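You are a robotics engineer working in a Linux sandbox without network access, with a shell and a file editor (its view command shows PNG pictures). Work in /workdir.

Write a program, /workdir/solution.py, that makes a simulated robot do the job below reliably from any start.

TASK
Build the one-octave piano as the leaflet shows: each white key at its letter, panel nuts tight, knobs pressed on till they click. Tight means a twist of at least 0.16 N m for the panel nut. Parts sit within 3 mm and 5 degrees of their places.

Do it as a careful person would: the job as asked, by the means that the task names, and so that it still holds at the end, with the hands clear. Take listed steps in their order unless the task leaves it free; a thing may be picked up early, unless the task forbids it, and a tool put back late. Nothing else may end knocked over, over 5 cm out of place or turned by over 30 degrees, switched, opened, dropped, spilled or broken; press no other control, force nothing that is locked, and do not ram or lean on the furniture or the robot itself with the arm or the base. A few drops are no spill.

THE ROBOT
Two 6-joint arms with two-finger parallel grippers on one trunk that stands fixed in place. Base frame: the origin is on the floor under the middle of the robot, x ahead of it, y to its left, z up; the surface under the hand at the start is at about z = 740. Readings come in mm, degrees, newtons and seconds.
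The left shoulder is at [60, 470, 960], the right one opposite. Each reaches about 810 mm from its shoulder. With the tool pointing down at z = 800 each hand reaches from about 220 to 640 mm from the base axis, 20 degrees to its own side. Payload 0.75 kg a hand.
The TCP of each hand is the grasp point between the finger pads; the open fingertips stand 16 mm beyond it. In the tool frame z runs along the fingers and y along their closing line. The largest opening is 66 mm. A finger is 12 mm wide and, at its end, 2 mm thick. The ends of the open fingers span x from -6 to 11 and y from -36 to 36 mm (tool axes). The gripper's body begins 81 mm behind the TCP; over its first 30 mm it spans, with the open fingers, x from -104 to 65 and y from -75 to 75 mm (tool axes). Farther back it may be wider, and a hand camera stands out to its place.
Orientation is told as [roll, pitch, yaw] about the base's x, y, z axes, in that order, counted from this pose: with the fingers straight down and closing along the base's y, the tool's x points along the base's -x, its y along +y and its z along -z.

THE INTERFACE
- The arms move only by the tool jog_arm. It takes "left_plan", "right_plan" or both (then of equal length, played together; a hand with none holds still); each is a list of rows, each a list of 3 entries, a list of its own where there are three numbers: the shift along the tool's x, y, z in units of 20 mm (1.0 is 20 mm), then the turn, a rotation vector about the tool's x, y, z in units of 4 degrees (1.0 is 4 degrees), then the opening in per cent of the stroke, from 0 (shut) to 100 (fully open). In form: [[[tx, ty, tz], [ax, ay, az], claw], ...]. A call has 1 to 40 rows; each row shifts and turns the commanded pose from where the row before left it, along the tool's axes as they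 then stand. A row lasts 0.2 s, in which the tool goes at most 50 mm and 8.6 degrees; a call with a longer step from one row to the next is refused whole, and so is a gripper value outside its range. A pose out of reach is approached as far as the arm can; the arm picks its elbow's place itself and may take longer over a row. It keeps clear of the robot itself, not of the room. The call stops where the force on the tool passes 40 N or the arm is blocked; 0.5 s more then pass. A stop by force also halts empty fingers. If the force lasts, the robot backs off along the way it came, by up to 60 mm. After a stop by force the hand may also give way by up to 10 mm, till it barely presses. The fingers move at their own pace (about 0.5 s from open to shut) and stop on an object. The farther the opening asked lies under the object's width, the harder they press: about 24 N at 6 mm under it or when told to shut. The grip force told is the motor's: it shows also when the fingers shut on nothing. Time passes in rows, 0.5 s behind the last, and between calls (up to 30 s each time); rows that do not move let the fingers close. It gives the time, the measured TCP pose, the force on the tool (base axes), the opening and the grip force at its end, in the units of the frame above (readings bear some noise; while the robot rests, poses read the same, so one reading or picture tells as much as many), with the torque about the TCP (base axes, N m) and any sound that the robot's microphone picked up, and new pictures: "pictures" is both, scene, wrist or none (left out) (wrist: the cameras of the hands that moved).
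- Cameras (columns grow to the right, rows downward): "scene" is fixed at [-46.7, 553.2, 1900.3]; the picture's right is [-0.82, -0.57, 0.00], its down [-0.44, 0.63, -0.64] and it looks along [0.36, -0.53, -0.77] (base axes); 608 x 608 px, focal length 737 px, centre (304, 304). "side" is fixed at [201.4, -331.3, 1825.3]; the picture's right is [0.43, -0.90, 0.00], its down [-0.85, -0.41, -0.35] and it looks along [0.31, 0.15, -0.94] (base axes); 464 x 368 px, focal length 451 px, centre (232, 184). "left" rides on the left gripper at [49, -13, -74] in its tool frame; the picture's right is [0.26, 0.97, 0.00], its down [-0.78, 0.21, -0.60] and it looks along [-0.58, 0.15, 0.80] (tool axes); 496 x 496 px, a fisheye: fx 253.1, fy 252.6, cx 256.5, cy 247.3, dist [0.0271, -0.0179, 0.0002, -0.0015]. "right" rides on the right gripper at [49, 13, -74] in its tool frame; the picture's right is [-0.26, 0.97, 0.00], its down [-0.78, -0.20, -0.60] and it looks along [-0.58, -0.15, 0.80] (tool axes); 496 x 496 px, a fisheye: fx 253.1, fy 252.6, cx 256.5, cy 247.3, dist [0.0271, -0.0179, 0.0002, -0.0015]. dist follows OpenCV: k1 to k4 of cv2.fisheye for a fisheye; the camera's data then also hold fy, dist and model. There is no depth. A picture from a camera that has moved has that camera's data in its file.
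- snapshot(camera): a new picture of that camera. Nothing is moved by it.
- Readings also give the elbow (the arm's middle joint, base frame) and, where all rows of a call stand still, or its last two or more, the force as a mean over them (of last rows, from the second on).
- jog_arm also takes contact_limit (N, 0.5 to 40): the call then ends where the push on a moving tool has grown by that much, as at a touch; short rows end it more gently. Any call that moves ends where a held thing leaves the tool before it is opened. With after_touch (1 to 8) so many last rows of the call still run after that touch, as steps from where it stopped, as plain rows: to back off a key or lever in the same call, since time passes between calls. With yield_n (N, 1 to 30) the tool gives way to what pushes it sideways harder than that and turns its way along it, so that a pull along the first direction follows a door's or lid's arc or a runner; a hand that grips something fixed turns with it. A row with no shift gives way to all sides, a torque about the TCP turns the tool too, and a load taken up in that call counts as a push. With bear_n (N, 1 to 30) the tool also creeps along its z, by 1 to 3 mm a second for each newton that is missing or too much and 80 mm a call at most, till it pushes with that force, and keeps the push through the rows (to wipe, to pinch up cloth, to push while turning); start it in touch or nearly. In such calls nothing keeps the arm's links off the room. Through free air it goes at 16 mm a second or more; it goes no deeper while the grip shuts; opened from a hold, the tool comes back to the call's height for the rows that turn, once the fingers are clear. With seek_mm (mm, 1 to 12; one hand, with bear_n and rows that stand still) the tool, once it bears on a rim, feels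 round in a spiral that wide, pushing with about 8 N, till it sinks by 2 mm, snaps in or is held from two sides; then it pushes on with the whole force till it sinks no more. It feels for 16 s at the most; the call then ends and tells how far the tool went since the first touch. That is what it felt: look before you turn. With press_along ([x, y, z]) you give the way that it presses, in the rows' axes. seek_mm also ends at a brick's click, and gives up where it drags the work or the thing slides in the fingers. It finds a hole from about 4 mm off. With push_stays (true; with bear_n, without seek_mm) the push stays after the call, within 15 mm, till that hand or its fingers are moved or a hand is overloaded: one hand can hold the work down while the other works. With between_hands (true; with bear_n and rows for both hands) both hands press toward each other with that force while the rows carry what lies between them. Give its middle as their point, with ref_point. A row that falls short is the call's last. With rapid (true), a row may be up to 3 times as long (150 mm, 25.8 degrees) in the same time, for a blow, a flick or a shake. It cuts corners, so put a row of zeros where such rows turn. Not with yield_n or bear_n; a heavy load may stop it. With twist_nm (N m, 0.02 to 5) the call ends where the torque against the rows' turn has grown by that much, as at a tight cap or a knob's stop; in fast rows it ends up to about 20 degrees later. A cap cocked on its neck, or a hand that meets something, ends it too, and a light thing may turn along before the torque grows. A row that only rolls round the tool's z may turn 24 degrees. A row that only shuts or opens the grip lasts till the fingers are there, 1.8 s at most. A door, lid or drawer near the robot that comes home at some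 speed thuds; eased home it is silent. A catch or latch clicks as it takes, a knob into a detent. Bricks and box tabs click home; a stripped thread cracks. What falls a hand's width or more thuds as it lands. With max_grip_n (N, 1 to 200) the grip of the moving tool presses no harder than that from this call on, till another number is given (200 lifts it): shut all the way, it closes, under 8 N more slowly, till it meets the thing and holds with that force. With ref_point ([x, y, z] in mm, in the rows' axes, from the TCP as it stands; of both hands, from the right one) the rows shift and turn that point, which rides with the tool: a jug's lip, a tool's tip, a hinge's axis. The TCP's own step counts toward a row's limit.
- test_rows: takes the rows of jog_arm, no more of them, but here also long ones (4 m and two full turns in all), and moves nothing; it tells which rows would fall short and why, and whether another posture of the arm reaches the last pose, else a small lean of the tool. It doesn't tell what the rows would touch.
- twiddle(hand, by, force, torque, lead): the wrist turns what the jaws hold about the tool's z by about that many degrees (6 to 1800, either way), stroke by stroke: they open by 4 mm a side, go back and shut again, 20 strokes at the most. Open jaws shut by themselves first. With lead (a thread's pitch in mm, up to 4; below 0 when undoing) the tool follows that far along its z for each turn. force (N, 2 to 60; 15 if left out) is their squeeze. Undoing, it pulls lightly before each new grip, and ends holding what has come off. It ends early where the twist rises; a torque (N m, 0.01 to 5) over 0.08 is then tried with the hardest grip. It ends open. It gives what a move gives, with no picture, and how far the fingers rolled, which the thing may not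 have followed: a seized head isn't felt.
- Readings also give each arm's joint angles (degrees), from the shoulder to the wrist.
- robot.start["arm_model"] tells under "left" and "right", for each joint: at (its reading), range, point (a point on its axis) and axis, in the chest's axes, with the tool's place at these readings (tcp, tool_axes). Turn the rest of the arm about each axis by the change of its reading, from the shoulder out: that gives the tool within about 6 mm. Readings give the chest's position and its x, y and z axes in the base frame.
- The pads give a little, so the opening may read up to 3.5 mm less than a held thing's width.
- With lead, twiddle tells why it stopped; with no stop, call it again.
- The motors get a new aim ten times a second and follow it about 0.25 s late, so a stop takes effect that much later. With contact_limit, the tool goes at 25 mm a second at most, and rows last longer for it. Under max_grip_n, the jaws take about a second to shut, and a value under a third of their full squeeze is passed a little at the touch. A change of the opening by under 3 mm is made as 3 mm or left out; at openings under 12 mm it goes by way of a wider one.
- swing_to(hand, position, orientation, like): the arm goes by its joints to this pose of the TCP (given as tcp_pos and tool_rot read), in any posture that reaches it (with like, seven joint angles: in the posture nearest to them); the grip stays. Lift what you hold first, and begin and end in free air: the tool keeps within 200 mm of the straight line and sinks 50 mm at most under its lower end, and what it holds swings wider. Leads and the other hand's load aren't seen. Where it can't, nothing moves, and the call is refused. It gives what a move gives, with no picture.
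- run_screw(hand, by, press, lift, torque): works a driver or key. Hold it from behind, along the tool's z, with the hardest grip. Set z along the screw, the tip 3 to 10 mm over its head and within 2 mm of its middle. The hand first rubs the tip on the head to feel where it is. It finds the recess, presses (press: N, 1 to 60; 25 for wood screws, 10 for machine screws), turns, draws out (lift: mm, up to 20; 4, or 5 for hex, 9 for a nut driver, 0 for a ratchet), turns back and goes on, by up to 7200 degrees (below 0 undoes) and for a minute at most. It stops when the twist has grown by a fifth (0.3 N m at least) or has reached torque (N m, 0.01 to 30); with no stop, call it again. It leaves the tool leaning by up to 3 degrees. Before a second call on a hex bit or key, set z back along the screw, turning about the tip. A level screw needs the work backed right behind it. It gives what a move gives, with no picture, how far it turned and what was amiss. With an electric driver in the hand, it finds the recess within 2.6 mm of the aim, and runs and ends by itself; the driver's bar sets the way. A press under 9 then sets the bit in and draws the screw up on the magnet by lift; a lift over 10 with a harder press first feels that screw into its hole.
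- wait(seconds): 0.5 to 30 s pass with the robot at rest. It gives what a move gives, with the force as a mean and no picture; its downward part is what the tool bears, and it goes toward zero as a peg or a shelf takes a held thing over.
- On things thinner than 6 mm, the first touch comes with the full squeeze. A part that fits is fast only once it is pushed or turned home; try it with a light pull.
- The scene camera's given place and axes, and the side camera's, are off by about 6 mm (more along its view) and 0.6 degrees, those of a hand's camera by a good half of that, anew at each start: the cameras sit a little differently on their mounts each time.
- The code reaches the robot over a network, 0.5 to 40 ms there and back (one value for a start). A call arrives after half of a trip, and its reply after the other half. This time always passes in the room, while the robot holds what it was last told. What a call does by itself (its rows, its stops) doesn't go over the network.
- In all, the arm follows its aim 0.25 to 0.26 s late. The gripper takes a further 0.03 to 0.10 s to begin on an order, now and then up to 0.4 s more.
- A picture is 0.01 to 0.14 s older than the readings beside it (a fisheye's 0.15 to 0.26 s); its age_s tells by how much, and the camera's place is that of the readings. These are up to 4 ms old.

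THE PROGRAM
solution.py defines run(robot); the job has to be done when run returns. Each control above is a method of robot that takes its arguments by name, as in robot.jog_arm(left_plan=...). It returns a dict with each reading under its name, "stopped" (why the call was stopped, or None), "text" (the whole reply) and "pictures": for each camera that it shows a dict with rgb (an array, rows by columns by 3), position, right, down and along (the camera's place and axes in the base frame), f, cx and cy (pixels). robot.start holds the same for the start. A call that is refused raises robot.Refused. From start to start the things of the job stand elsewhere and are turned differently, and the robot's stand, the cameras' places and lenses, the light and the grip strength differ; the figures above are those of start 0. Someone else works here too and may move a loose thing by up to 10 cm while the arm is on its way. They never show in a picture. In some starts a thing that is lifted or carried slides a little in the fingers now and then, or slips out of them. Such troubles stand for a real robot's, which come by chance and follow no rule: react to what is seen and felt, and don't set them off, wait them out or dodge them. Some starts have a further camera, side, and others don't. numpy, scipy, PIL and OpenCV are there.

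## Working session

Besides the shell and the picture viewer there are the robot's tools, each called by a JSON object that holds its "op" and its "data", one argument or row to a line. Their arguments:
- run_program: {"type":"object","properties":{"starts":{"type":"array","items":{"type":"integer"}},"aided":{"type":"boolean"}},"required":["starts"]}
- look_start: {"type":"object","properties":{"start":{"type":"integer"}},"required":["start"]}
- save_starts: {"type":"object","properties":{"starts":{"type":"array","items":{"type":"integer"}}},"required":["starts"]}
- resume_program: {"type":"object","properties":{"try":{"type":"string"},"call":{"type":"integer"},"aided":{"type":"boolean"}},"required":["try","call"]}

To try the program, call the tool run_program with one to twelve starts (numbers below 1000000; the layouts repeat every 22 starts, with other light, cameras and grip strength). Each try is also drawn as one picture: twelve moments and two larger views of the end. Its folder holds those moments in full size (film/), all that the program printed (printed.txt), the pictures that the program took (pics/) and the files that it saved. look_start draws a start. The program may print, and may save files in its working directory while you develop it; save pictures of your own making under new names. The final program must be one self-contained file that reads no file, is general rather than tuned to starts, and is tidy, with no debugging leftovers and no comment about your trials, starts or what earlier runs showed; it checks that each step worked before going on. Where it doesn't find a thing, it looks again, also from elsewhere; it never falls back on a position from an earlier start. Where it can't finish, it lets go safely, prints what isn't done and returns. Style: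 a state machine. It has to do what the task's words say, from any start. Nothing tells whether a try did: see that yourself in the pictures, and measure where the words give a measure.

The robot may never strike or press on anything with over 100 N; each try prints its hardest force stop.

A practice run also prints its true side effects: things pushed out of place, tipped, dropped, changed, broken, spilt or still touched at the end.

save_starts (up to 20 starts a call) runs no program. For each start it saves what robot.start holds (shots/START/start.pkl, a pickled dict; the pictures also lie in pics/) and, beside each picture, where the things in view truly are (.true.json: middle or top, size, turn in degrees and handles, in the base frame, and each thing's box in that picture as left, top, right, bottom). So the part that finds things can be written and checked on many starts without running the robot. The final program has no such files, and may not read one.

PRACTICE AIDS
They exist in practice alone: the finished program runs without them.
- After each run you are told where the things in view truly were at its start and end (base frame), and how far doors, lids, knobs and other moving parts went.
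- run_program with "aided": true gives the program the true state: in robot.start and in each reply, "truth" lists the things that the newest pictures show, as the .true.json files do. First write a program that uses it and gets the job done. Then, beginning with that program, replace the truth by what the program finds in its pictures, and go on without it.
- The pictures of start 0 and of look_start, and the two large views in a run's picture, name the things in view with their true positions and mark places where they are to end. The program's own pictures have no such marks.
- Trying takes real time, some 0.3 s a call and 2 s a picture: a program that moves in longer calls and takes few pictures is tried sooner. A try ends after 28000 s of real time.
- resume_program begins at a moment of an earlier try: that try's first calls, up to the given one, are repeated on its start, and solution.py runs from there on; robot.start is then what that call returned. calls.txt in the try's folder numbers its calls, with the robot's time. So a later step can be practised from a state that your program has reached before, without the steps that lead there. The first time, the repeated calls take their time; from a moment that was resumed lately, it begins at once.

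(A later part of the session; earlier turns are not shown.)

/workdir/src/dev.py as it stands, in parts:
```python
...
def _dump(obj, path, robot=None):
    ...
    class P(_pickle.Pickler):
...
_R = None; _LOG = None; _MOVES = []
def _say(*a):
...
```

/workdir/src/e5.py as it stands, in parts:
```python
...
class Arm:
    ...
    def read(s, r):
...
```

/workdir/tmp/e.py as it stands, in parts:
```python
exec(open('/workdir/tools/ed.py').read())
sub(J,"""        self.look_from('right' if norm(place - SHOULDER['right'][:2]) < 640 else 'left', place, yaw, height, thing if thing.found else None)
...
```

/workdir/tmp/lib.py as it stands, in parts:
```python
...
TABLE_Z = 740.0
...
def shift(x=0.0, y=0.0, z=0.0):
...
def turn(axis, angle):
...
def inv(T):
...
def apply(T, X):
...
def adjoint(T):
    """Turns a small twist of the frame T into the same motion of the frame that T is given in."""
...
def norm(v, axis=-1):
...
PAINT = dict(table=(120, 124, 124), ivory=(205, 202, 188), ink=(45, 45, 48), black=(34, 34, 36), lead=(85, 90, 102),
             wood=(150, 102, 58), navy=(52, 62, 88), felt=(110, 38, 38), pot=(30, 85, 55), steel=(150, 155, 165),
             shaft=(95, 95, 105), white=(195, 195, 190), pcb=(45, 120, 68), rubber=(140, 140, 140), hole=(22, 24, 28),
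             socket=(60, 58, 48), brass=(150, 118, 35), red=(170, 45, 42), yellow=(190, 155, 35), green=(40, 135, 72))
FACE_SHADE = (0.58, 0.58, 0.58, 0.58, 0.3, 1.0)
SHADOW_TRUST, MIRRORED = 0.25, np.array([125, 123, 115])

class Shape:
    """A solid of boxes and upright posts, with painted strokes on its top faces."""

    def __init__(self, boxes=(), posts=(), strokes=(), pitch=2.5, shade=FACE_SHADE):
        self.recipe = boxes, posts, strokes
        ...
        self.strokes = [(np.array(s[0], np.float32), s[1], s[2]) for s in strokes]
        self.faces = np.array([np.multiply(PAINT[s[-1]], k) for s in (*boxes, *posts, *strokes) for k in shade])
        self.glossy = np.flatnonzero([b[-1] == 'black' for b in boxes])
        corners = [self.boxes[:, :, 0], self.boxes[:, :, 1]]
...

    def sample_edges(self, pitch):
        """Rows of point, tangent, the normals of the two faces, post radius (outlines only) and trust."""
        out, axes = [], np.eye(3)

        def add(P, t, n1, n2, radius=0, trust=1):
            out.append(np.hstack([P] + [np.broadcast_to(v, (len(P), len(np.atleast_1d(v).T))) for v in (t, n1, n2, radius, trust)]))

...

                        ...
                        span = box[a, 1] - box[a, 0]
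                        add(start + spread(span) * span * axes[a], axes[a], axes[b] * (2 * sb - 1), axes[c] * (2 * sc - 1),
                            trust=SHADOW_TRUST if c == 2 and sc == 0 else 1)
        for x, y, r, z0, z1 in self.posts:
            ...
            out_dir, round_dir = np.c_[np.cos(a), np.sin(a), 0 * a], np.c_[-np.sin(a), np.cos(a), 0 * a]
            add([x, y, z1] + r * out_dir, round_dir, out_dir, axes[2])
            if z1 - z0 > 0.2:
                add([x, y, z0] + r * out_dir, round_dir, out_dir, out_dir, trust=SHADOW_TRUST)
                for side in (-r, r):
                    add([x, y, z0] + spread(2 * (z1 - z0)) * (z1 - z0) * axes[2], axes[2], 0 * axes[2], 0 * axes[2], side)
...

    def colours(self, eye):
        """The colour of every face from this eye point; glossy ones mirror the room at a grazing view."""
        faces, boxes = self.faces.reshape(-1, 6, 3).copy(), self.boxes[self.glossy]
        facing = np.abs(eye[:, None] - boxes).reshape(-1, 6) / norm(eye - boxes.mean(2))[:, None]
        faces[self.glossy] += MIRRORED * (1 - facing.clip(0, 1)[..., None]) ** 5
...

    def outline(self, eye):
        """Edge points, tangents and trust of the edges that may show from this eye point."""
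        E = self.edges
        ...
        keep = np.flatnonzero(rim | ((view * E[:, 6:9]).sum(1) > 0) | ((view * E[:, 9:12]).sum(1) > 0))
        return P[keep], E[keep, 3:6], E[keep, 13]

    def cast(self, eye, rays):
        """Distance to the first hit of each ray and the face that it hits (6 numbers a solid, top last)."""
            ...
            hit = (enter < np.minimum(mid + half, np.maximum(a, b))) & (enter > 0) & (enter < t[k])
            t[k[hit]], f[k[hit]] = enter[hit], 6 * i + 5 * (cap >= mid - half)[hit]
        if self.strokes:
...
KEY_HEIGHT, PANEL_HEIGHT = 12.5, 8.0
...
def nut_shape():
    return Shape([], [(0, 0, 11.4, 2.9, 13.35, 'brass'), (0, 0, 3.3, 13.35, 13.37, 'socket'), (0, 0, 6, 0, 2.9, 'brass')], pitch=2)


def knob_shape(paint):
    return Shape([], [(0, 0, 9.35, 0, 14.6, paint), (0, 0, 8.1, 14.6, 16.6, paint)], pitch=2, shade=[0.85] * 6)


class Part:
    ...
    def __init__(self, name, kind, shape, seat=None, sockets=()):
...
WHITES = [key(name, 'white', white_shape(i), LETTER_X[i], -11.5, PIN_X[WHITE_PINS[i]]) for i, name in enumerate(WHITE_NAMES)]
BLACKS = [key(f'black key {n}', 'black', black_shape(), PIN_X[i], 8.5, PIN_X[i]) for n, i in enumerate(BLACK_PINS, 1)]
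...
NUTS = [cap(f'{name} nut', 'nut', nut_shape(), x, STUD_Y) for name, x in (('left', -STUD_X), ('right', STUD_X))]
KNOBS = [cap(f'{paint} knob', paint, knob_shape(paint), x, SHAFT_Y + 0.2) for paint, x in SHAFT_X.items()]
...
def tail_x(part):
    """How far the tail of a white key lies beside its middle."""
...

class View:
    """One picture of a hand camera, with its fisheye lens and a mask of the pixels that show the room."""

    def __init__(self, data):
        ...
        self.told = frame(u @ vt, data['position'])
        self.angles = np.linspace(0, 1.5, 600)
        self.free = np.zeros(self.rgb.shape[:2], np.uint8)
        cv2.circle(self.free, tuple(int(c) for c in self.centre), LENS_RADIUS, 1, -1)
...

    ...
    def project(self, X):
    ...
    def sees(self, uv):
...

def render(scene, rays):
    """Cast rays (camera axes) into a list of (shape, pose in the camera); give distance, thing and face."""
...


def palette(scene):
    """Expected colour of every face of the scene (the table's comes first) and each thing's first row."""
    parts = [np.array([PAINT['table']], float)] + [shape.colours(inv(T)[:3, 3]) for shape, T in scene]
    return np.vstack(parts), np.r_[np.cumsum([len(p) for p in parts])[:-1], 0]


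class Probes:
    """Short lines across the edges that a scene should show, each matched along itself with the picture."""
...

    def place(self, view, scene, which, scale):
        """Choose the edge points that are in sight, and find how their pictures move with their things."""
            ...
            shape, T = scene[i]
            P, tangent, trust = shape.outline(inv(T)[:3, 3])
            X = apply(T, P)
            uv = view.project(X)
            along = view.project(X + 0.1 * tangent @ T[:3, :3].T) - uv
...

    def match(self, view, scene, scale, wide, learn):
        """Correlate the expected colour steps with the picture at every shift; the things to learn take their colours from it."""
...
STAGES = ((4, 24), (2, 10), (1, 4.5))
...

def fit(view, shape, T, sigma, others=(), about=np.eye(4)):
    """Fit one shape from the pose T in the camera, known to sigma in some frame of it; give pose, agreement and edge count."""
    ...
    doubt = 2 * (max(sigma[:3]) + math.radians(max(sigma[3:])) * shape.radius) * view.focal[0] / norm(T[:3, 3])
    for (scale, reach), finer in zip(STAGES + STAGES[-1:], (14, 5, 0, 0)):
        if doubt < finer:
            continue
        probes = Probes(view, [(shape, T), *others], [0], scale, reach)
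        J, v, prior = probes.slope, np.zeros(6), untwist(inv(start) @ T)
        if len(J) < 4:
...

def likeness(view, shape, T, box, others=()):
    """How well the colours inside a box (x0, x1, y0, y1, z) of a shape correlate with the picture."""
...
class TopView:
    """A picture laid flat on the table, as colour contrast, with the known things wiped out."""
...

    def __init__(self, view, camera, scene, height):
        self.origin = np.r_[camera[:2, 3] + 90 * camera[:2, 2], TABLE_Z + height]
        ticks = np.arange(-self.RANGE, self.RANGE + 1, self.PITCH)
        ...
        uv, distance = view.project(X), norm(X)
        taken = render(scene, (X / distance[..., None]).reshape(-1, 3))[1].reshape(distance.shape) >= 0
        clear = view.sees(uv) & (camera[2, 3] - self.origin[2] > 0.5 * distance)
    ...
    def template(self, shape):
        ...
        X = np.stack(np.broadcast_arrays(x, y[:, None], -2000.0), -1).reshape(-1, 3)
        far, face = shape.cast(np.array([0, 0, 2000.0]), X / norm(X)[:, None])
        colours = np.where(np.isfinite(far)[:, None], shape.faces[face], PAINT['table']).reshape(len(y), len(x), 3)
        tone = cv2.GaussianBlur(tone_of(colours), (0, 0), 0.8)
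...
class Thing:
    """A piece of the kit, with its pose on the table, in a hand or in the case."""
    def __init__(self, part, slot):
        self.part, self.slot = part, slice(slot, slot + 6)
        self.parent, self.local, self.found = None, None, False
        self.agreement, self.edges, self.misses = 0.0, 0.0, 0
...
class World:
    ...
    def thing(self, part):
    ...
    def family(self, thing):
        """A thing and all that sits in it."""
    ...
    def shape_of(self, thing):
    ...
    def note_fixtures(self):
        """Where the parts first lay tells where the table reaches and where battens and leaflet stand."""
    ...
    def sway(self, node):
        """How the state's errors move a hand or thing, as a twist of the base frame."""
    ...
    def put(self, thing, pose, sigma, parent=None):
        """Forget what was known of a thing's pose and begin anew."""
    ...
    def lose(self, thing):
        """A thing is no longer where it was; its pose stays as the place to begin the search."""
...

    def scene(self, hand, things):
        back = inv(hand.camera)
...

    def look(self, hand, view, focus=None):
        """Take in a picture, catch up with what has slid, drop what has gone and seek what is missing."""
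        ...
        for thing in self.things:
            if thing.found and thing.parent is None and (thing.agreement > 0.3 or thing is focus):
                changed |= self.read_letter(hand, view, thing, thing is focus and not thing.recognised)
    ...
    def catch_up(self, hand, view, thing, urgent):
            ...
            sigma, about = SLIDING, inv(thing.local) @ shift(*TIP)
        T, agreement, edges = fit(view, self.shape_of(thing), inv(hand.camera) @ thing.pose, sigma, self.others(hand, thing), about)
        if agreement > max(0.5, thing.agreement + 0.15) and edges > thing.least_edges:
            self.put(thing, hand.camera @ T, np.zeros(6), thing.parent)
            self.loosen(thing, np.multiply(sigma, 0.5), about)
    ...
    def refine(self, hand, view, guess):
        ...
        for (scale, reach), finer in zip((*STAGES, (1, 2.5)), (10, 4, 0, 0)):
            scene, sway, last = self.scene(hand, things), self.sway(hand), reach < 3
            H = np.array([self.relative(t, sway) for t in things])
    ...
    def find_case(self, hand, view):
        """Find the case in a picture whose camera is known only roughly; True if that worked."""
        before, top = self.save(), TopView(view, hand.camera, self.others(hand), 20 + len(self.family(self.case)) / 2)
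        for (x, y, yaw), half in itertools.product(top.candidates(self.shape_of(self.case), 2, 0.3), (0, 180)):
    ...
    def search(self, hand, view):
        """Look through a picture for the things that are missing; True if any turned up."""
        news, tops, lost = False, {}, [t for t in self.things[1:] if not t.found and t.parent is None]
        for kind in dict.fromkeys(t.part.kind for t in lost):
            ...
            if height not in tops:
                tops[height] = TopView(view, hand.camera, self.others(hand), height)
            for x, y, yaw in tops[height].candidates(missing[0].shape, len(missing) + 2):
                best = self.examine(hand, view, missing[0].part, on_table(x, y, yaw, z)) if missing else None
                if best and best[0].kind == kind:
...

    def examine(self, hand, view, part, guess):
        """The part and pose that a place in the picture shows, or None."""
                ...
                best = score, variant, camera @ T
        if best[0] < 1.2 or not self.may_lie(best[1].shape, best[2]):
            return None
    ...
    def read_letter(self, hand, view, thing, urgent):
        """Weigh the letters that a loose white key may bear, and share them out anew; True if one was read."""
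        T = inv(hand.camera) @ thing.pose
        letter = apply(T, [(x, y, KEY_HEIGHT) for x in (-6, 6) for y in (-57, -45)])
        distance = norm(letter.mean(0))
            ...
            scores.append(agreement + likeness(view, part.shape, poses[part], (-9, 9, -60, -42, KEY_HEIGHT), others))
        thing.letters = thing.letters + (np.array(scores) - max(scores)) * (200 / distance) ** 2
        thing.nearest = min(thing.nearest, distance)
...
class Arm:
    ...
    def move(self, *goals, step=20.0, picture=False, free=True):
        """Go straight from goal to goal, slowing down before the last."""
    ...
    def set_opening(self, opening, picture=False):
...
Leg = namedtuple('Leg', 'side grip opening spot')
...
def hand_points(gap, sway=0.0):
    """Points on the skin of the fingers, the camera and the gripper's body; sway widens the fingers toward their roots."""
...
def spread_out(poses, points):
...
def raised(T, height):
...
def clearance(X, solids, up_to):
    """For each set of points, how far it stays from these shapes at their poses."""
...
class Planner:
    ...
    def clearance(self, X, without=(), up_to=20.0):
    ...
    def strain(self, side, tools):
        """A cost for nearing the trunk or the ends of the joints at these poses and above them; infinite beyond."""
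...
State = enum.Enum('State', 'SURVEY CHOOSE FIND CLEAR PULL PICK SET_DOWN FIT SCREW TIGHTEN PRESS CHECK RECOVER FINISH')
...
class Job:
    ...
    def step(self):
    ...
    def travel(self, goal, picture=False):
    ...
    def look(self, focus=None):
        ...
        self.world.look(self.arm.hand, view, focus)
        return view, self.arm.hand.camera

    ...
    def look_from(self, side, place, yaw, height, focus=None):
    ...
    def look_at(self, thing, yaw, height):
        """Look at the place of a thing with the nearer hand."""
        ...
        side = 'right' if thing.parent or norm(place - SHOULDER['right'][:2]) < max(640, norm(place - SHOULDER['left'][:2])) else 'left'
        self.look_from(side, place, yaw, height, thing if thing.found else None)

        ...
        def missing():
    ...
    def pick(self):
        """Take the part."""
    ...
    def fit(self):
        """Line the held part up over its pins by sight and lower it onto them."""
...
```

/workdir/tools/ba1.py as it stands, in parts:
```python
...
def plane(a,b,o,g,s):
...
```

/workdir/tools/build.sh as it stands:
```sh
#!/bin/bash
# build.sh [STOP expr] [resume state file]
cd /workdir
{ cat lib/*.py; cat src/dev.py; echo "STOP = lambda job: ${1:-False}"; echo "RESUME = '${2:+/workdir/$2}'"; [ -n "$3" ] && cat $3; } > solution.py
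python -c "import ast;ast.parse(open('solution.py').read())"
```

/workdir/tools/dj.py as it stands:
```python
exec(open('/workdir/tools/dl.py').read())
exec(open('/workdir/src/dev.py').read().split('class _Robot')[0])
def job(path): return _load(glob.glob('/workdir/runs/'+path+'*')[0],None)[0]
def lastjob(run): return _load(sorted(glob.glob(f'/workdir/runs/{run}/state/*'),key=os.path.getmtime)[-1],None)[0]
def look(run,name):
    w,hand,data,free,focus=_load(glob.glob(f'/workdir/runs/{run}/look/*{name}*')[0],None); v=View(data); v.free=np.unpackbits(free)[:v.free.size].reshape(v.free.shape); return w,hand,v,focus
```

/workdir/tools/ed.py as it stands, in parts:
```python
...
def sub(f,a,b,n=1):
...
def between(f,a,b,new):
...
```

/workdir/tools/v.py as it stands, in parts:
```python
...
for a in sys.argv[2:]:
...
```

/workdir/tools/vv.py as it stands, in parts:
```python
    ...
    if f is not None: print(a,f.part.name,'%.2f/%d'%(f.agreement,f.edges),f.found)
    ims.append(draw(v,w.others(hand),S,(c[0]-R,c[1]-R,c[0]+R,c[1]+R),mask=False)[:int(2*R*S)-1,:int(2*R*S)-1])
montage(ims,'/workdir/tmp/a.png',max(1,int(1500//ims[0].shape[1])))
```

```bash
cd /workdir; cat > tmp/e1.py <<'E'
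exec(open('/workdir/tools/ed.py').read())
sub(S,"""FACE_SHADE = (0.58, 0.58, 0.58, 0.58, 0.3, 1.0)
""","""SHADE, NORMALS = (0.3, 0.58, 1.0), np.kron(np.eye(3), [[-1], [1]])
""")
sub(S,"pitch=2.5, shade=FACE_SHADE):","pitch=2.5, shade=SHADE):")
sub(S,"""        self.faces = np.array([np.multiply(PAINT[s[-1]], k) for s in (*boxes, *posts, *strokes) for k in shade])
""","""        self.paints, self.shade = np.array([PAINT[s[-1]] for s in (*boxes, *posts, *strokes)], float), shade
""")
sub(S,'''the normals of the two faces, post radius (outlines only) and trust."""''','''the normals of the two faces, and for the sides of a post its radius."""''')
sub(S,"def add(P, t, n1, n2, radius=0, trust=1):","def add(P, t, n1, n2, radius=0):")
sub(S,"for v in (t, n1, n2, radius, trust)]))","for v in (t, n1, n2, radius)]))")
sub(S,"""axes[c] * (2 * sc - 1),
                            trust=SHADOW_TRUST if c == 2 and sc == 0 else 1)""","axes[c] * (2 * sc - 1))")
between(S,"            add([x, y, z1] + r * out_dir","                for side in (-r, r)","""            for z, way in ((z1, 1), (z0, -1)):
                add([x, y, z] + r * out_dir, round_dir, out_dir * (z1 - z0 > 0.2), way * axes[2])
            if z1 - z0 > 0.2:
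""")
between(S,"    def colours(self, eye):","        facing = np.abs",'''    def colours(self, eye, up):
        """The colour of every face from this eye point; glossy ones mirror the room at a grazing view."""
        rise, toward = np.tile(NORMALS @ up, (len(self.paints), 1)), (eye - self.middle)[:2]
        rise[len(self.boxes):, 0] = 0.6 * toward @ up[:2] / (norm(toward) + 1e-6)
        faces, boxes = self.paints[:, None] * np.interp(rise, (-1, 0, 1), self.shade)[..., None], self.boxes[self.glossy]
''')
sub(S,'''    def outline(self, eye):
        """Edge points, tangents and trust of the edges that may show from this eye point."""''','''    def outline(self, eye, up):
        """Edge points, tangents and trust of the edges that may show from this eye point; lower ones lie in shadow."""''')
sub(S,"return P[keep], E[keep, 3:6], E[keep, 13]","return P[keep], E[keep, 3:6], np.where((E[keep, 6:9] + E[keep, 9:12]) @ up < -0.6, SHADOW_TRUST, 1)")
sub(S,"t[k[hit]], f[k[hit]] = enter[hit], 6 * i + 5 * (cap >= mid - half)[hit]","t[k[hit]], f[k[hit]] = enter[hit], 6 * i + ((4 + (D[2, k] < 0)) * (cap >= mid - half))[hit]")
sub(K,"""    return Shape([], [(0, 0, 11.4, 2.9, 13.35, 'brass'), (0, 0, 3.3, 13.35, 13.37, 'socket'), (0, 0, 6, 0, 2.9, 'brass')], pitch=2)""",
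"""    holes = [(0, 0, 3.3, z, z + 0.02, 'socket') for z in (-0.02, 13.35)]
    return Shape([], [(0, 0, 11.4, 2.9, 13.35, 'brass'), (0, 0, 6, 0, 2.9, 'brass'), *holes], pitch=2)""")
sub(K,"(0, 0, 8.1, 14.6, 16.6, paint)], pitch=2, shade=[0.85] * 6)","(0, 0, 8.1, 14.6, 16.6, paint), (0, 0, 3.3, -0.02, 0, 'hole')], pitch=2, shade=[0.85] * 3)")
# vision
sub(V,"        self.angles = np.linspace(0, 1.5, 600)\n","        self.up, self.angles = self.told[2, :3], np.linspace(0, 1.5, 600)\n")
sub(V,"def palette(scene):","def palette(scene, up):")
sub(V,"shape.colours(inv(T)[:3, 3]) for","shape.colours(inv(T)[:3, 3], up @ T[:3, :3]) for")
sub(V,"shape.outline(inv(T)[:3, 3])","shape.outline(inv(T)[:3, 3], view.up @ T[:3, :3])")
sub(V,"palette(scene)\n","palette(scene, view.up)\n",2)
sub(V,"def render(scene, rays):",'''def seen_from(camera, solids):
    """Shapes at their poses in the base frame, as a scene in a camera's."""
    back = inv(camera)
    return [(shape, back @ T) for shape, T in solids]


def render(scene, rays):''')
sub(V,"    def place(self, view, scene, which, scale):",'''    def __add__(self, other):
        for name in ('thing', 'slope', 'score', 'strength'):
            setattr(self, name, np.concatenate([getattr(self, name), getattr(other, name)]))
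        return self

    def place(self, view, scene, which, scale):''')
between(V,"def fit(view, shape, T","    for (scale, reach), finer in zip(STAGES + STAGES",'''def fit(shots, shape, T, sigma, others=(), about=np.eye(4)):
    """Fit one shape to some pictures from the pose T, known to sigma in some frame of it; give pose, agreement and edge count."""
    freedom, start, scatter = adjoint(about) * sigma, T, True
    stiffness = np.linalg.inv(freedom @ freedom.T)
    doubt = 2 * (max(sigma[:3]) + math.radians(max(sigma[3:])) * shape.radius)
    doubt *= max(view.focal[0] / norm((T - camera)[:3, 3]) for view, camera in shots)
''')
sub(V,"        probes = Probes(view, [(shape, T), *others], [0], scale, reach)\n","        probes = functools.reduce(Probes.__add__, (Probes(view, seen_from(camera, [(shape, T), *others]), [0], scale, reach) for view, camera in shots))\n")
between(V,"def likeness(view, shape","    uv = view.project(X)",'''def likeness(shot, solids, plane, box):
    """How well a picture correlates with these shapes inside a box (x0, x1, y0, y1) of some plane."""
    view, scene = shot.view, seen_from(shot.camera, solids)
    X = np.stack(np.broadcast_arrays(np.linspace(box[0], box[1], 36), np.linspace(box[2], box[3], 36)[:, None], 0), -1)
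    X = apply(inv(shot.camera) @ plane, X)
''')
sub(V,"class View:","Shot = namedtuple('Shot', 'view camera')\n\n\nclass View:")
sub(V,"    def __init__(self, view, camera, scene, height):\n","    def __init__(self, view, camera, solids, height):\n")
sub(V,"taken = render(scene, (X /","taken = render(seen_from(camera, solids), (X /")
sub(V,"""        far, face = shape.cast(np.array([0, 0, 2000.0]), X / norm(X)[:, None])
        colours = np.where(np.isfinite(far)[:, None], shape.faces[face], PAINT['table'])""","""        eye = np.array([0, 0, 2000.0])
        far, face = shape.cast(eye, X / norm(X)[:, None])
        colours = np.where(np.isfinite(far)[:, None], shape.colours(eye, NORMALS[5])[face], PAINT['table'])""")
# world
between(W,"    def scene(self, hand, things):","    def look(self",'''    def others(self, thing=None):
        without = self.family(thing) if thing else []
        return [(t.shape, t.pose) for t in self.things if t.found and t not in without]

''')
sub(W,"""        T, agreement, edges = fit(view, self.shape_of(thing), inv(hand.camera) @ thing.pose, sigma, self.others(hand, thing), about)
""","""        T, agreement, edges = fit([Shot(view, hand.camera)], self.shape_of(thing), thing.pose, sigma, self.others(thing), about)
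""")
sub(W,"self.put(thing, hand.camera @ T, np.zeros(6), thing.parent)","self.put(thing, T, np.zeros(6), thing.parent)")
sub(W,"scene, sway, last = self.scene(hand, things), self.sway(hand), reach < 3","scene, sway, last = seen_from(hand.camera, [(t.shape, t.pose) for t in things]), self.sway(hand), reach < 3")
sub(W,"self.others(hand), 20 +","self.others(), 20 +")
sub(W,"TopView(view, hand.camera, self.others(hand), height)","TopView(view, hand.camera, self.others(), height)")
sub(W,"self.examine(hand, view, missing[0].part","self.examine(Shot(view, hand.camera), missing[0].part")
between(W,"    def examine(self","        if best[0] < 1.2",'''    def examine(self, shot, part, guess):
        """The part and pose that a place in the picture shows, or None."""
        others, best = self.others(), (0.0, None, None)
        variants = [WHITES[i] for i in (0, 1, 2, 7)] if part.kind == 'white' else [NUTS[0], *KNOBS] if part.shape.round else [part]
        for variant, half in itertools.product(variants, (0,) if part.shape.round else (0, 180)):
            shape, start = variant.shape, guess @ turn(2, half) @ shift(-0.7 * tail_x(variant))
            T, agreement, edges = fit([shot], shape, start, (5, 7, 0.5, 0.2, 0.2, 5), others)
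            box = np.c_[shape.lo - 4, shape.hi + 4][:2].ravel()
            score = agreement + likeness(shot, [(shape, T), *others], T @ shift(z=min(shape.hi[2], 12)), box)
            if edges > 0.5 * shape.radius * 200 / norm((T - shot.camera)[:3, 3]) and score > best[0]:
                best = score, variant, T
''')
between(W,"        T = inv(hand.camera) @ thing.pose\n        letter","        thing.letters = thing.letters +",'''        T, shot = thing.pose, Shot(view, hand.camera)
        letter = apply(inv(shot.camera) @ T, [(x, y, KEY_HEIGHT) for x in (-6, 6) for y in (-57, -45)])
        distance = norm(letter.mean(0))
        if thing.part.kind != 'white' or (distance > 0.85 * thing.nearest and not urgent) or not view.sees(view.project(letter)).all():
            return False
        others, scores, poses = self.others(thing), [], {}
        for part in WHITES:
            start = T @ shift((tail_x(thing.part) - tail_x(part)) / 2)
            poses[part], agreement, _ = fit([shot], part.shape, start, (3, 1.5, 0.3, 0.1, 0.1, 2), others)
            scores.append(agreement + likeness(shot, [(part.shape, poses[part]), *others], poses[part] @ shift(z=KEY_HEIGHT), (-9, 9, -60, -42)))
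''')
sub(W,"self.parent, self.local, self.found = None, None, False","self.parent, self.local, self.found, self.tumbled = None, None, False, False")
sub(W,"[t for t in self.things[1:] if not t.found and t.parent is None]","[t for t in self.things[1:] if not (t.found or t.tumbled) and t.parent is None]")
sub(W,"if thing.found and thing.parent is None and (thing.agreement > 0.3 or thing is focus):","if thing.found and thing.parent is None and not thing.tumbled and (thing.agreement > 0.3 or thing is focus):")
sub(J,"        return view, self.arm.hand.camera","        return Shot(view, self.arm.hand.camera)")
sub(J,"        self.look_from(side, place, yaw, height, thing if thing.found else None)","        return self.look_from(side, place, yaw, height, thing if thing.found else None)")
E
python tmp/e1.py && cat >> tools/dl.py <<'E'
Thing.tumbled=False
E
sed -i 's/w.others(hand)/seen_from(hand.camera,w.others())/' tools/v.py tools/vv.py; grep -n "others(\|\.faces\|palette(\|likeness(\|[^_.a-z]fit(" tools/*.py | grep -v "^tools/\(a1\|ba\|c[0-9]\|k[0-9]\|m[0-9]\|q[0-9]\|s[0-9]\|t[0-9]\|det\|dv\|w1\)" | cut -c1-160; cat tools/ag.py | head -30
```

```text
tools/lay.py:22:        for b,c in zip(part.shape.boxes,part.shape.faces[5::6]):
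tools/lay.py:25:        if part.shape.round: cv2.circle(im,f(T[:3,3]),int(part.shape.hi[0]*k),tuple(float(v) for v in part.shape.faces[5][::-1]),-1)
tools/mock.py:24:        scene=[(p.shape,inv(cam)@T) for p,T in s.T.items()]; _,t,f=render(scene,s.rays[h]); col,first=palette(scene)
tools/v.py:8:    if 'o' in mode: ims.append(draw(v,seen_from(hand.camera,w.others()),S,box))
tools/vv.py:9:    ims.append(draw(v,seen_from(hand.camera,w.others()),S,(c[0]-R,c[1]-R,c[0]+R,c[1]+R),mask=False)[:int(2*R*S)-1,:int(2*R*S)-1])
exec(open('/workdir/tools/dj.py').read())
# agreement of the focus thing by state and kind, with the present code
res={}
for d in sorted(glob.glob(f'/workdir/runs/{sys.argv[1]}_start*')):
    st=None; run=d.split('/')[-1]; n=0
    for l in open(d+'/log.txt'):
        m=re.match(r'\[(\d+) (\d+)s\] (.*)',l)
        if not m: continue
        t=m[3].strip()
        if re.match(r'[A-Z_]{3,} ',t) and not t.startswith('CALL'): st=t.split()[0]
        if t.startswith('look') and st in('PICK','CHECK','FIT','PULL'):
            n+=1
            if n%int(sys.argv[2])==0:
                w,hand,v,f=look(run,t.split()[1])
                if f is not None and f.found:
                    w.observe(hand,v); k='round' if f.shape.round else f.part.kind
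                    res.setdefault((st,k),[]).append((f.agreement,f.edges,run[9:]+':'+t.split()[1][:4])); res.setdefault(('any','case'),[]).append((w.case.agreement,w.case.edges,'')) if w.case.edges>150 else 0
            st=None
for k,v in sorted(res.items()):
    a=np.array([x[0] for x in v]); print(k,len(v),np.percentile(a,(10,50,90)),' '.join('%s=%.2f/%d'%(x[2],x[0],x[1]) for x in sorted(v)[:6] if x[0]<.5))
```

```bash
cd /workdir; cat > tools/rg.py <<'E'
"""rg.py run step : logged looks again with the present code"""
exec(open('/workdir/tools/dj.py').read())
run=sys.argv[1]; n=0
for l in open(f'/workdir/runs/{run}/log.txt'):
    m=re.match(r'\[(\d+) (\d+)s\] look (\S+) (.*)',l)
    if not m: continue
    n+=1
    if n%int(sys.argv[2]) and not re.search(r' \+',l): continue
    w,hand,v,f=look(run,m[3]); was={t:(t.found,t.part.name) for t in w.things}; t0=time.process_time(); w.look(hand,v,f)
    print(m[3],'OLD',m[4].split('poor')[0][2:][:150]); print('         NEW %.1fs'%(time.process_time()-t0),'         case %.2f/%d'%(w.case.agreement,w.case.edges),'%s %.2f/%d'%(f.part.name,f.agreement,f.edges) if f else '',*['%s%s'%('+' if t.found else '-',t.part.name) for t in w.things if t.found!=was[t][0]])
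E
python tools/rg.py 032_start45 25
```

```text
0011_001 OLD 4.5s jump 6.4 case 0.63/742  +case +key F +wide key C 
         NEW 3.5s          case 0.63/743  +case +key F +wide key C
0012_002 OLD 3.3s jump 0.2 case 0.64/645  +contact board +key D 
         NEW 2.5s          case 0.64/645  +contact board +key D
0013_003 OLD 3.2s jump 0.2 case 0.69/543  +key D +key B key D=>key G 
         NEW 2.5s          case 0.69/543  +key D +key B
0014_004 OLD 2.5s jump 0.5 case 0.64/521  +black key 1 +top panel 
         NEW 1.8s          case 0.64/522  +black key 1 +top panel
0016_006 OLD 3.2s jump 0.3 case 0.58/523  +key C +black key 2 +black key 3 +yellow knob 
         NEW 2.3s          case 0.58/522  +key C +black key 2 +black key 3 +yellow knob
0018_008 OLD 2.1s jump 0.5 case 0.69/95  +left nut +right nut +red knob 
         NEW 1.5s          case 0.69/94  +left nut +right nut +red knob
0019_009 OLD 1.6s jump 0.8 case 0.57/176  +black key 4 
         NEW 1.1s          case 0.57/176  +black key 4
0030_011 OLD 8.8s jump 3.8 case 0.54/461  +key E +black key 5 +green knob 
         NEW 6.8s          case 0.54/459  +key E +green knob
0034_015 OLD 1.0s jump 0.9 case 0.58/232  +key A 
         NEW 0.8s          case 0.59/233  +key A
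0061_025 OLD 0.7s jump 0.1 case 0.58/969 contact board 0.54/283 
         NEW 0.6s          case 0.58/969 contact board 0.54/283
0176_050 OLD 0.3s jump 0.2 case 0.76/752 key F 0.79/100 
         NEW 0.2s          case 0.76/753 key F 0.79/100
0227_061 OLD 0.7s jump 0.7 case 0.07/5  +key A 
         NEW 0.6s          case 0.03/4  +key A
0304_075 OLD 0.3s jump 0.1 case 0.76/1168 key B 0.82/153 
         NEW 0.2s          case 0.76/1165 key B 0.82/153
0415_100 OLD 0.8s jump 0.1 case 0.79/1061 black key 3 0.62/63 
         NEW 0.6s          case 0.79/1060 black key 3 0.62/63
0469_119 OLD 0.7s jump 0.5 case 0.74/232  +black key 5 
         NEW 0.5s          case 0.74/231  +black key 5
0500_125 OLD 0.3s jump 0.1 case 0.76/901 black key 5 0.63/66 
         NEW 0.2s          case 0.76/899 black key 5 0.63/66
0577_140 OLD 0.4s jump 1.0 case 0.61/269 left nut 0.72/56 +right nut 
         NEW 0.3s          case 0.60/269 left nut 0.72/56 +right nut
0639_150 OLD 0.2s jump 0.4 case 0.52/399 left nut 0.62/69 
         NEW 0.1s          case 0.52/399 left nut 0.62/69
0697_175 OLD 0.2s jump 0.3 case 0.67/57  
         NEW 0.2s          case 0.67/57 
```

```bash
cd /workdir; cat > src/drop1.py <<'E'
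def PREPARE(job):
    rng = np.random.default_rng(int(abs(job.arms['left'].aim[0, 3]) * 1000))
    job.step(); w = job.world; w.note_fixtures(); _os.makedirs('drop', exist_ok=True)
    k = rng.permutation(8)
    for part in [WHITES[k[0]], BLACKS[rng.integers(5)], NUTS[0], KNOBS[rng.integers(3)], WHITES[k[1]]]:
        try:
            for attempt in range(3):
                thing = job.thing = w.thing(part)
                picks = job.planner.picks(thing) if thing.found else []
                if not picks: break
                _, side, grip, opening = min(picks, key=lambda p: p[0] + 8 * (p[1] == 'left'))
                job.leg = Leg(side, grip, opening, None)
                if job.pick() is State.FIT: break
            if not job.held: continue
            arm = job.arm; way = (w.case.pose - thing.pose)[:3, 3] * (1, 1, 0); d = min(rng.uniform(0, 140), norm(way))
            if side == 'left': d = min(d, 60)
            for tries in range(40):
                angle = rng.choice((-1, 1)) * rng.uniform(25, 55)
                pose = shift(*(d * way / norm(way))) @ raised(thing.pose, rng.uniform(45, 65)) @ turn(2, rng.uniform(0, 360) * 0) @ turn(1, angle)
                if part.shape.round: pose = pose @ turn(1, -angle) @ thing.part.seat * 1 if False else shift(*(d * way / norm(way))) @ raised(arm.pose, rng.uniform(45, 65)) @ turn(1, angle) @ thing.local
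                goal = pose @ inv(thing.local)
                X = spread_out(goal[None], hand_points(66.0))
                if np.isfinite(job.planner.strain(side, goal[None]))[0] and job.planner.clearance(X, [thing])[0] > 8 and X[..., 2].min() > TABLE_Z + 20: break
                d *= 0.9
            else:
                goal = raised(arm.pose, 60); angle = 0
            job.travel(goal)
            _say('DROP', part.name, side, 'angle %.0f' % angle, thing.pose[:3, 3])
            arm.set_opening(66.0)
            w.lose(thing); thing.tumbled = True
            shots = []
            for yaw in (-70, 0, 70):
                shots.append(job.look_at(thing, yaw, 120))
            _dump((w, thing, [(s.view.data, np.packbits(s.view.free), s.camera) for s in shots]), 'drop/%04d_%s.pkl' % (_R.n, part.name.replace(' ', '')))
        except Trouble as trouble:
            _say('TROUBLE', trouble)
            try:
                job.arm.set_opening(66.0); job.arm.move(raised(job.arm.pose, 40), free=False)
            except Trouble: pass
            if job.held: w.lose(job.thing)
    job.state = None
E
tools/build.sh False "" src/drop1.py
```

```text
(no output)
```

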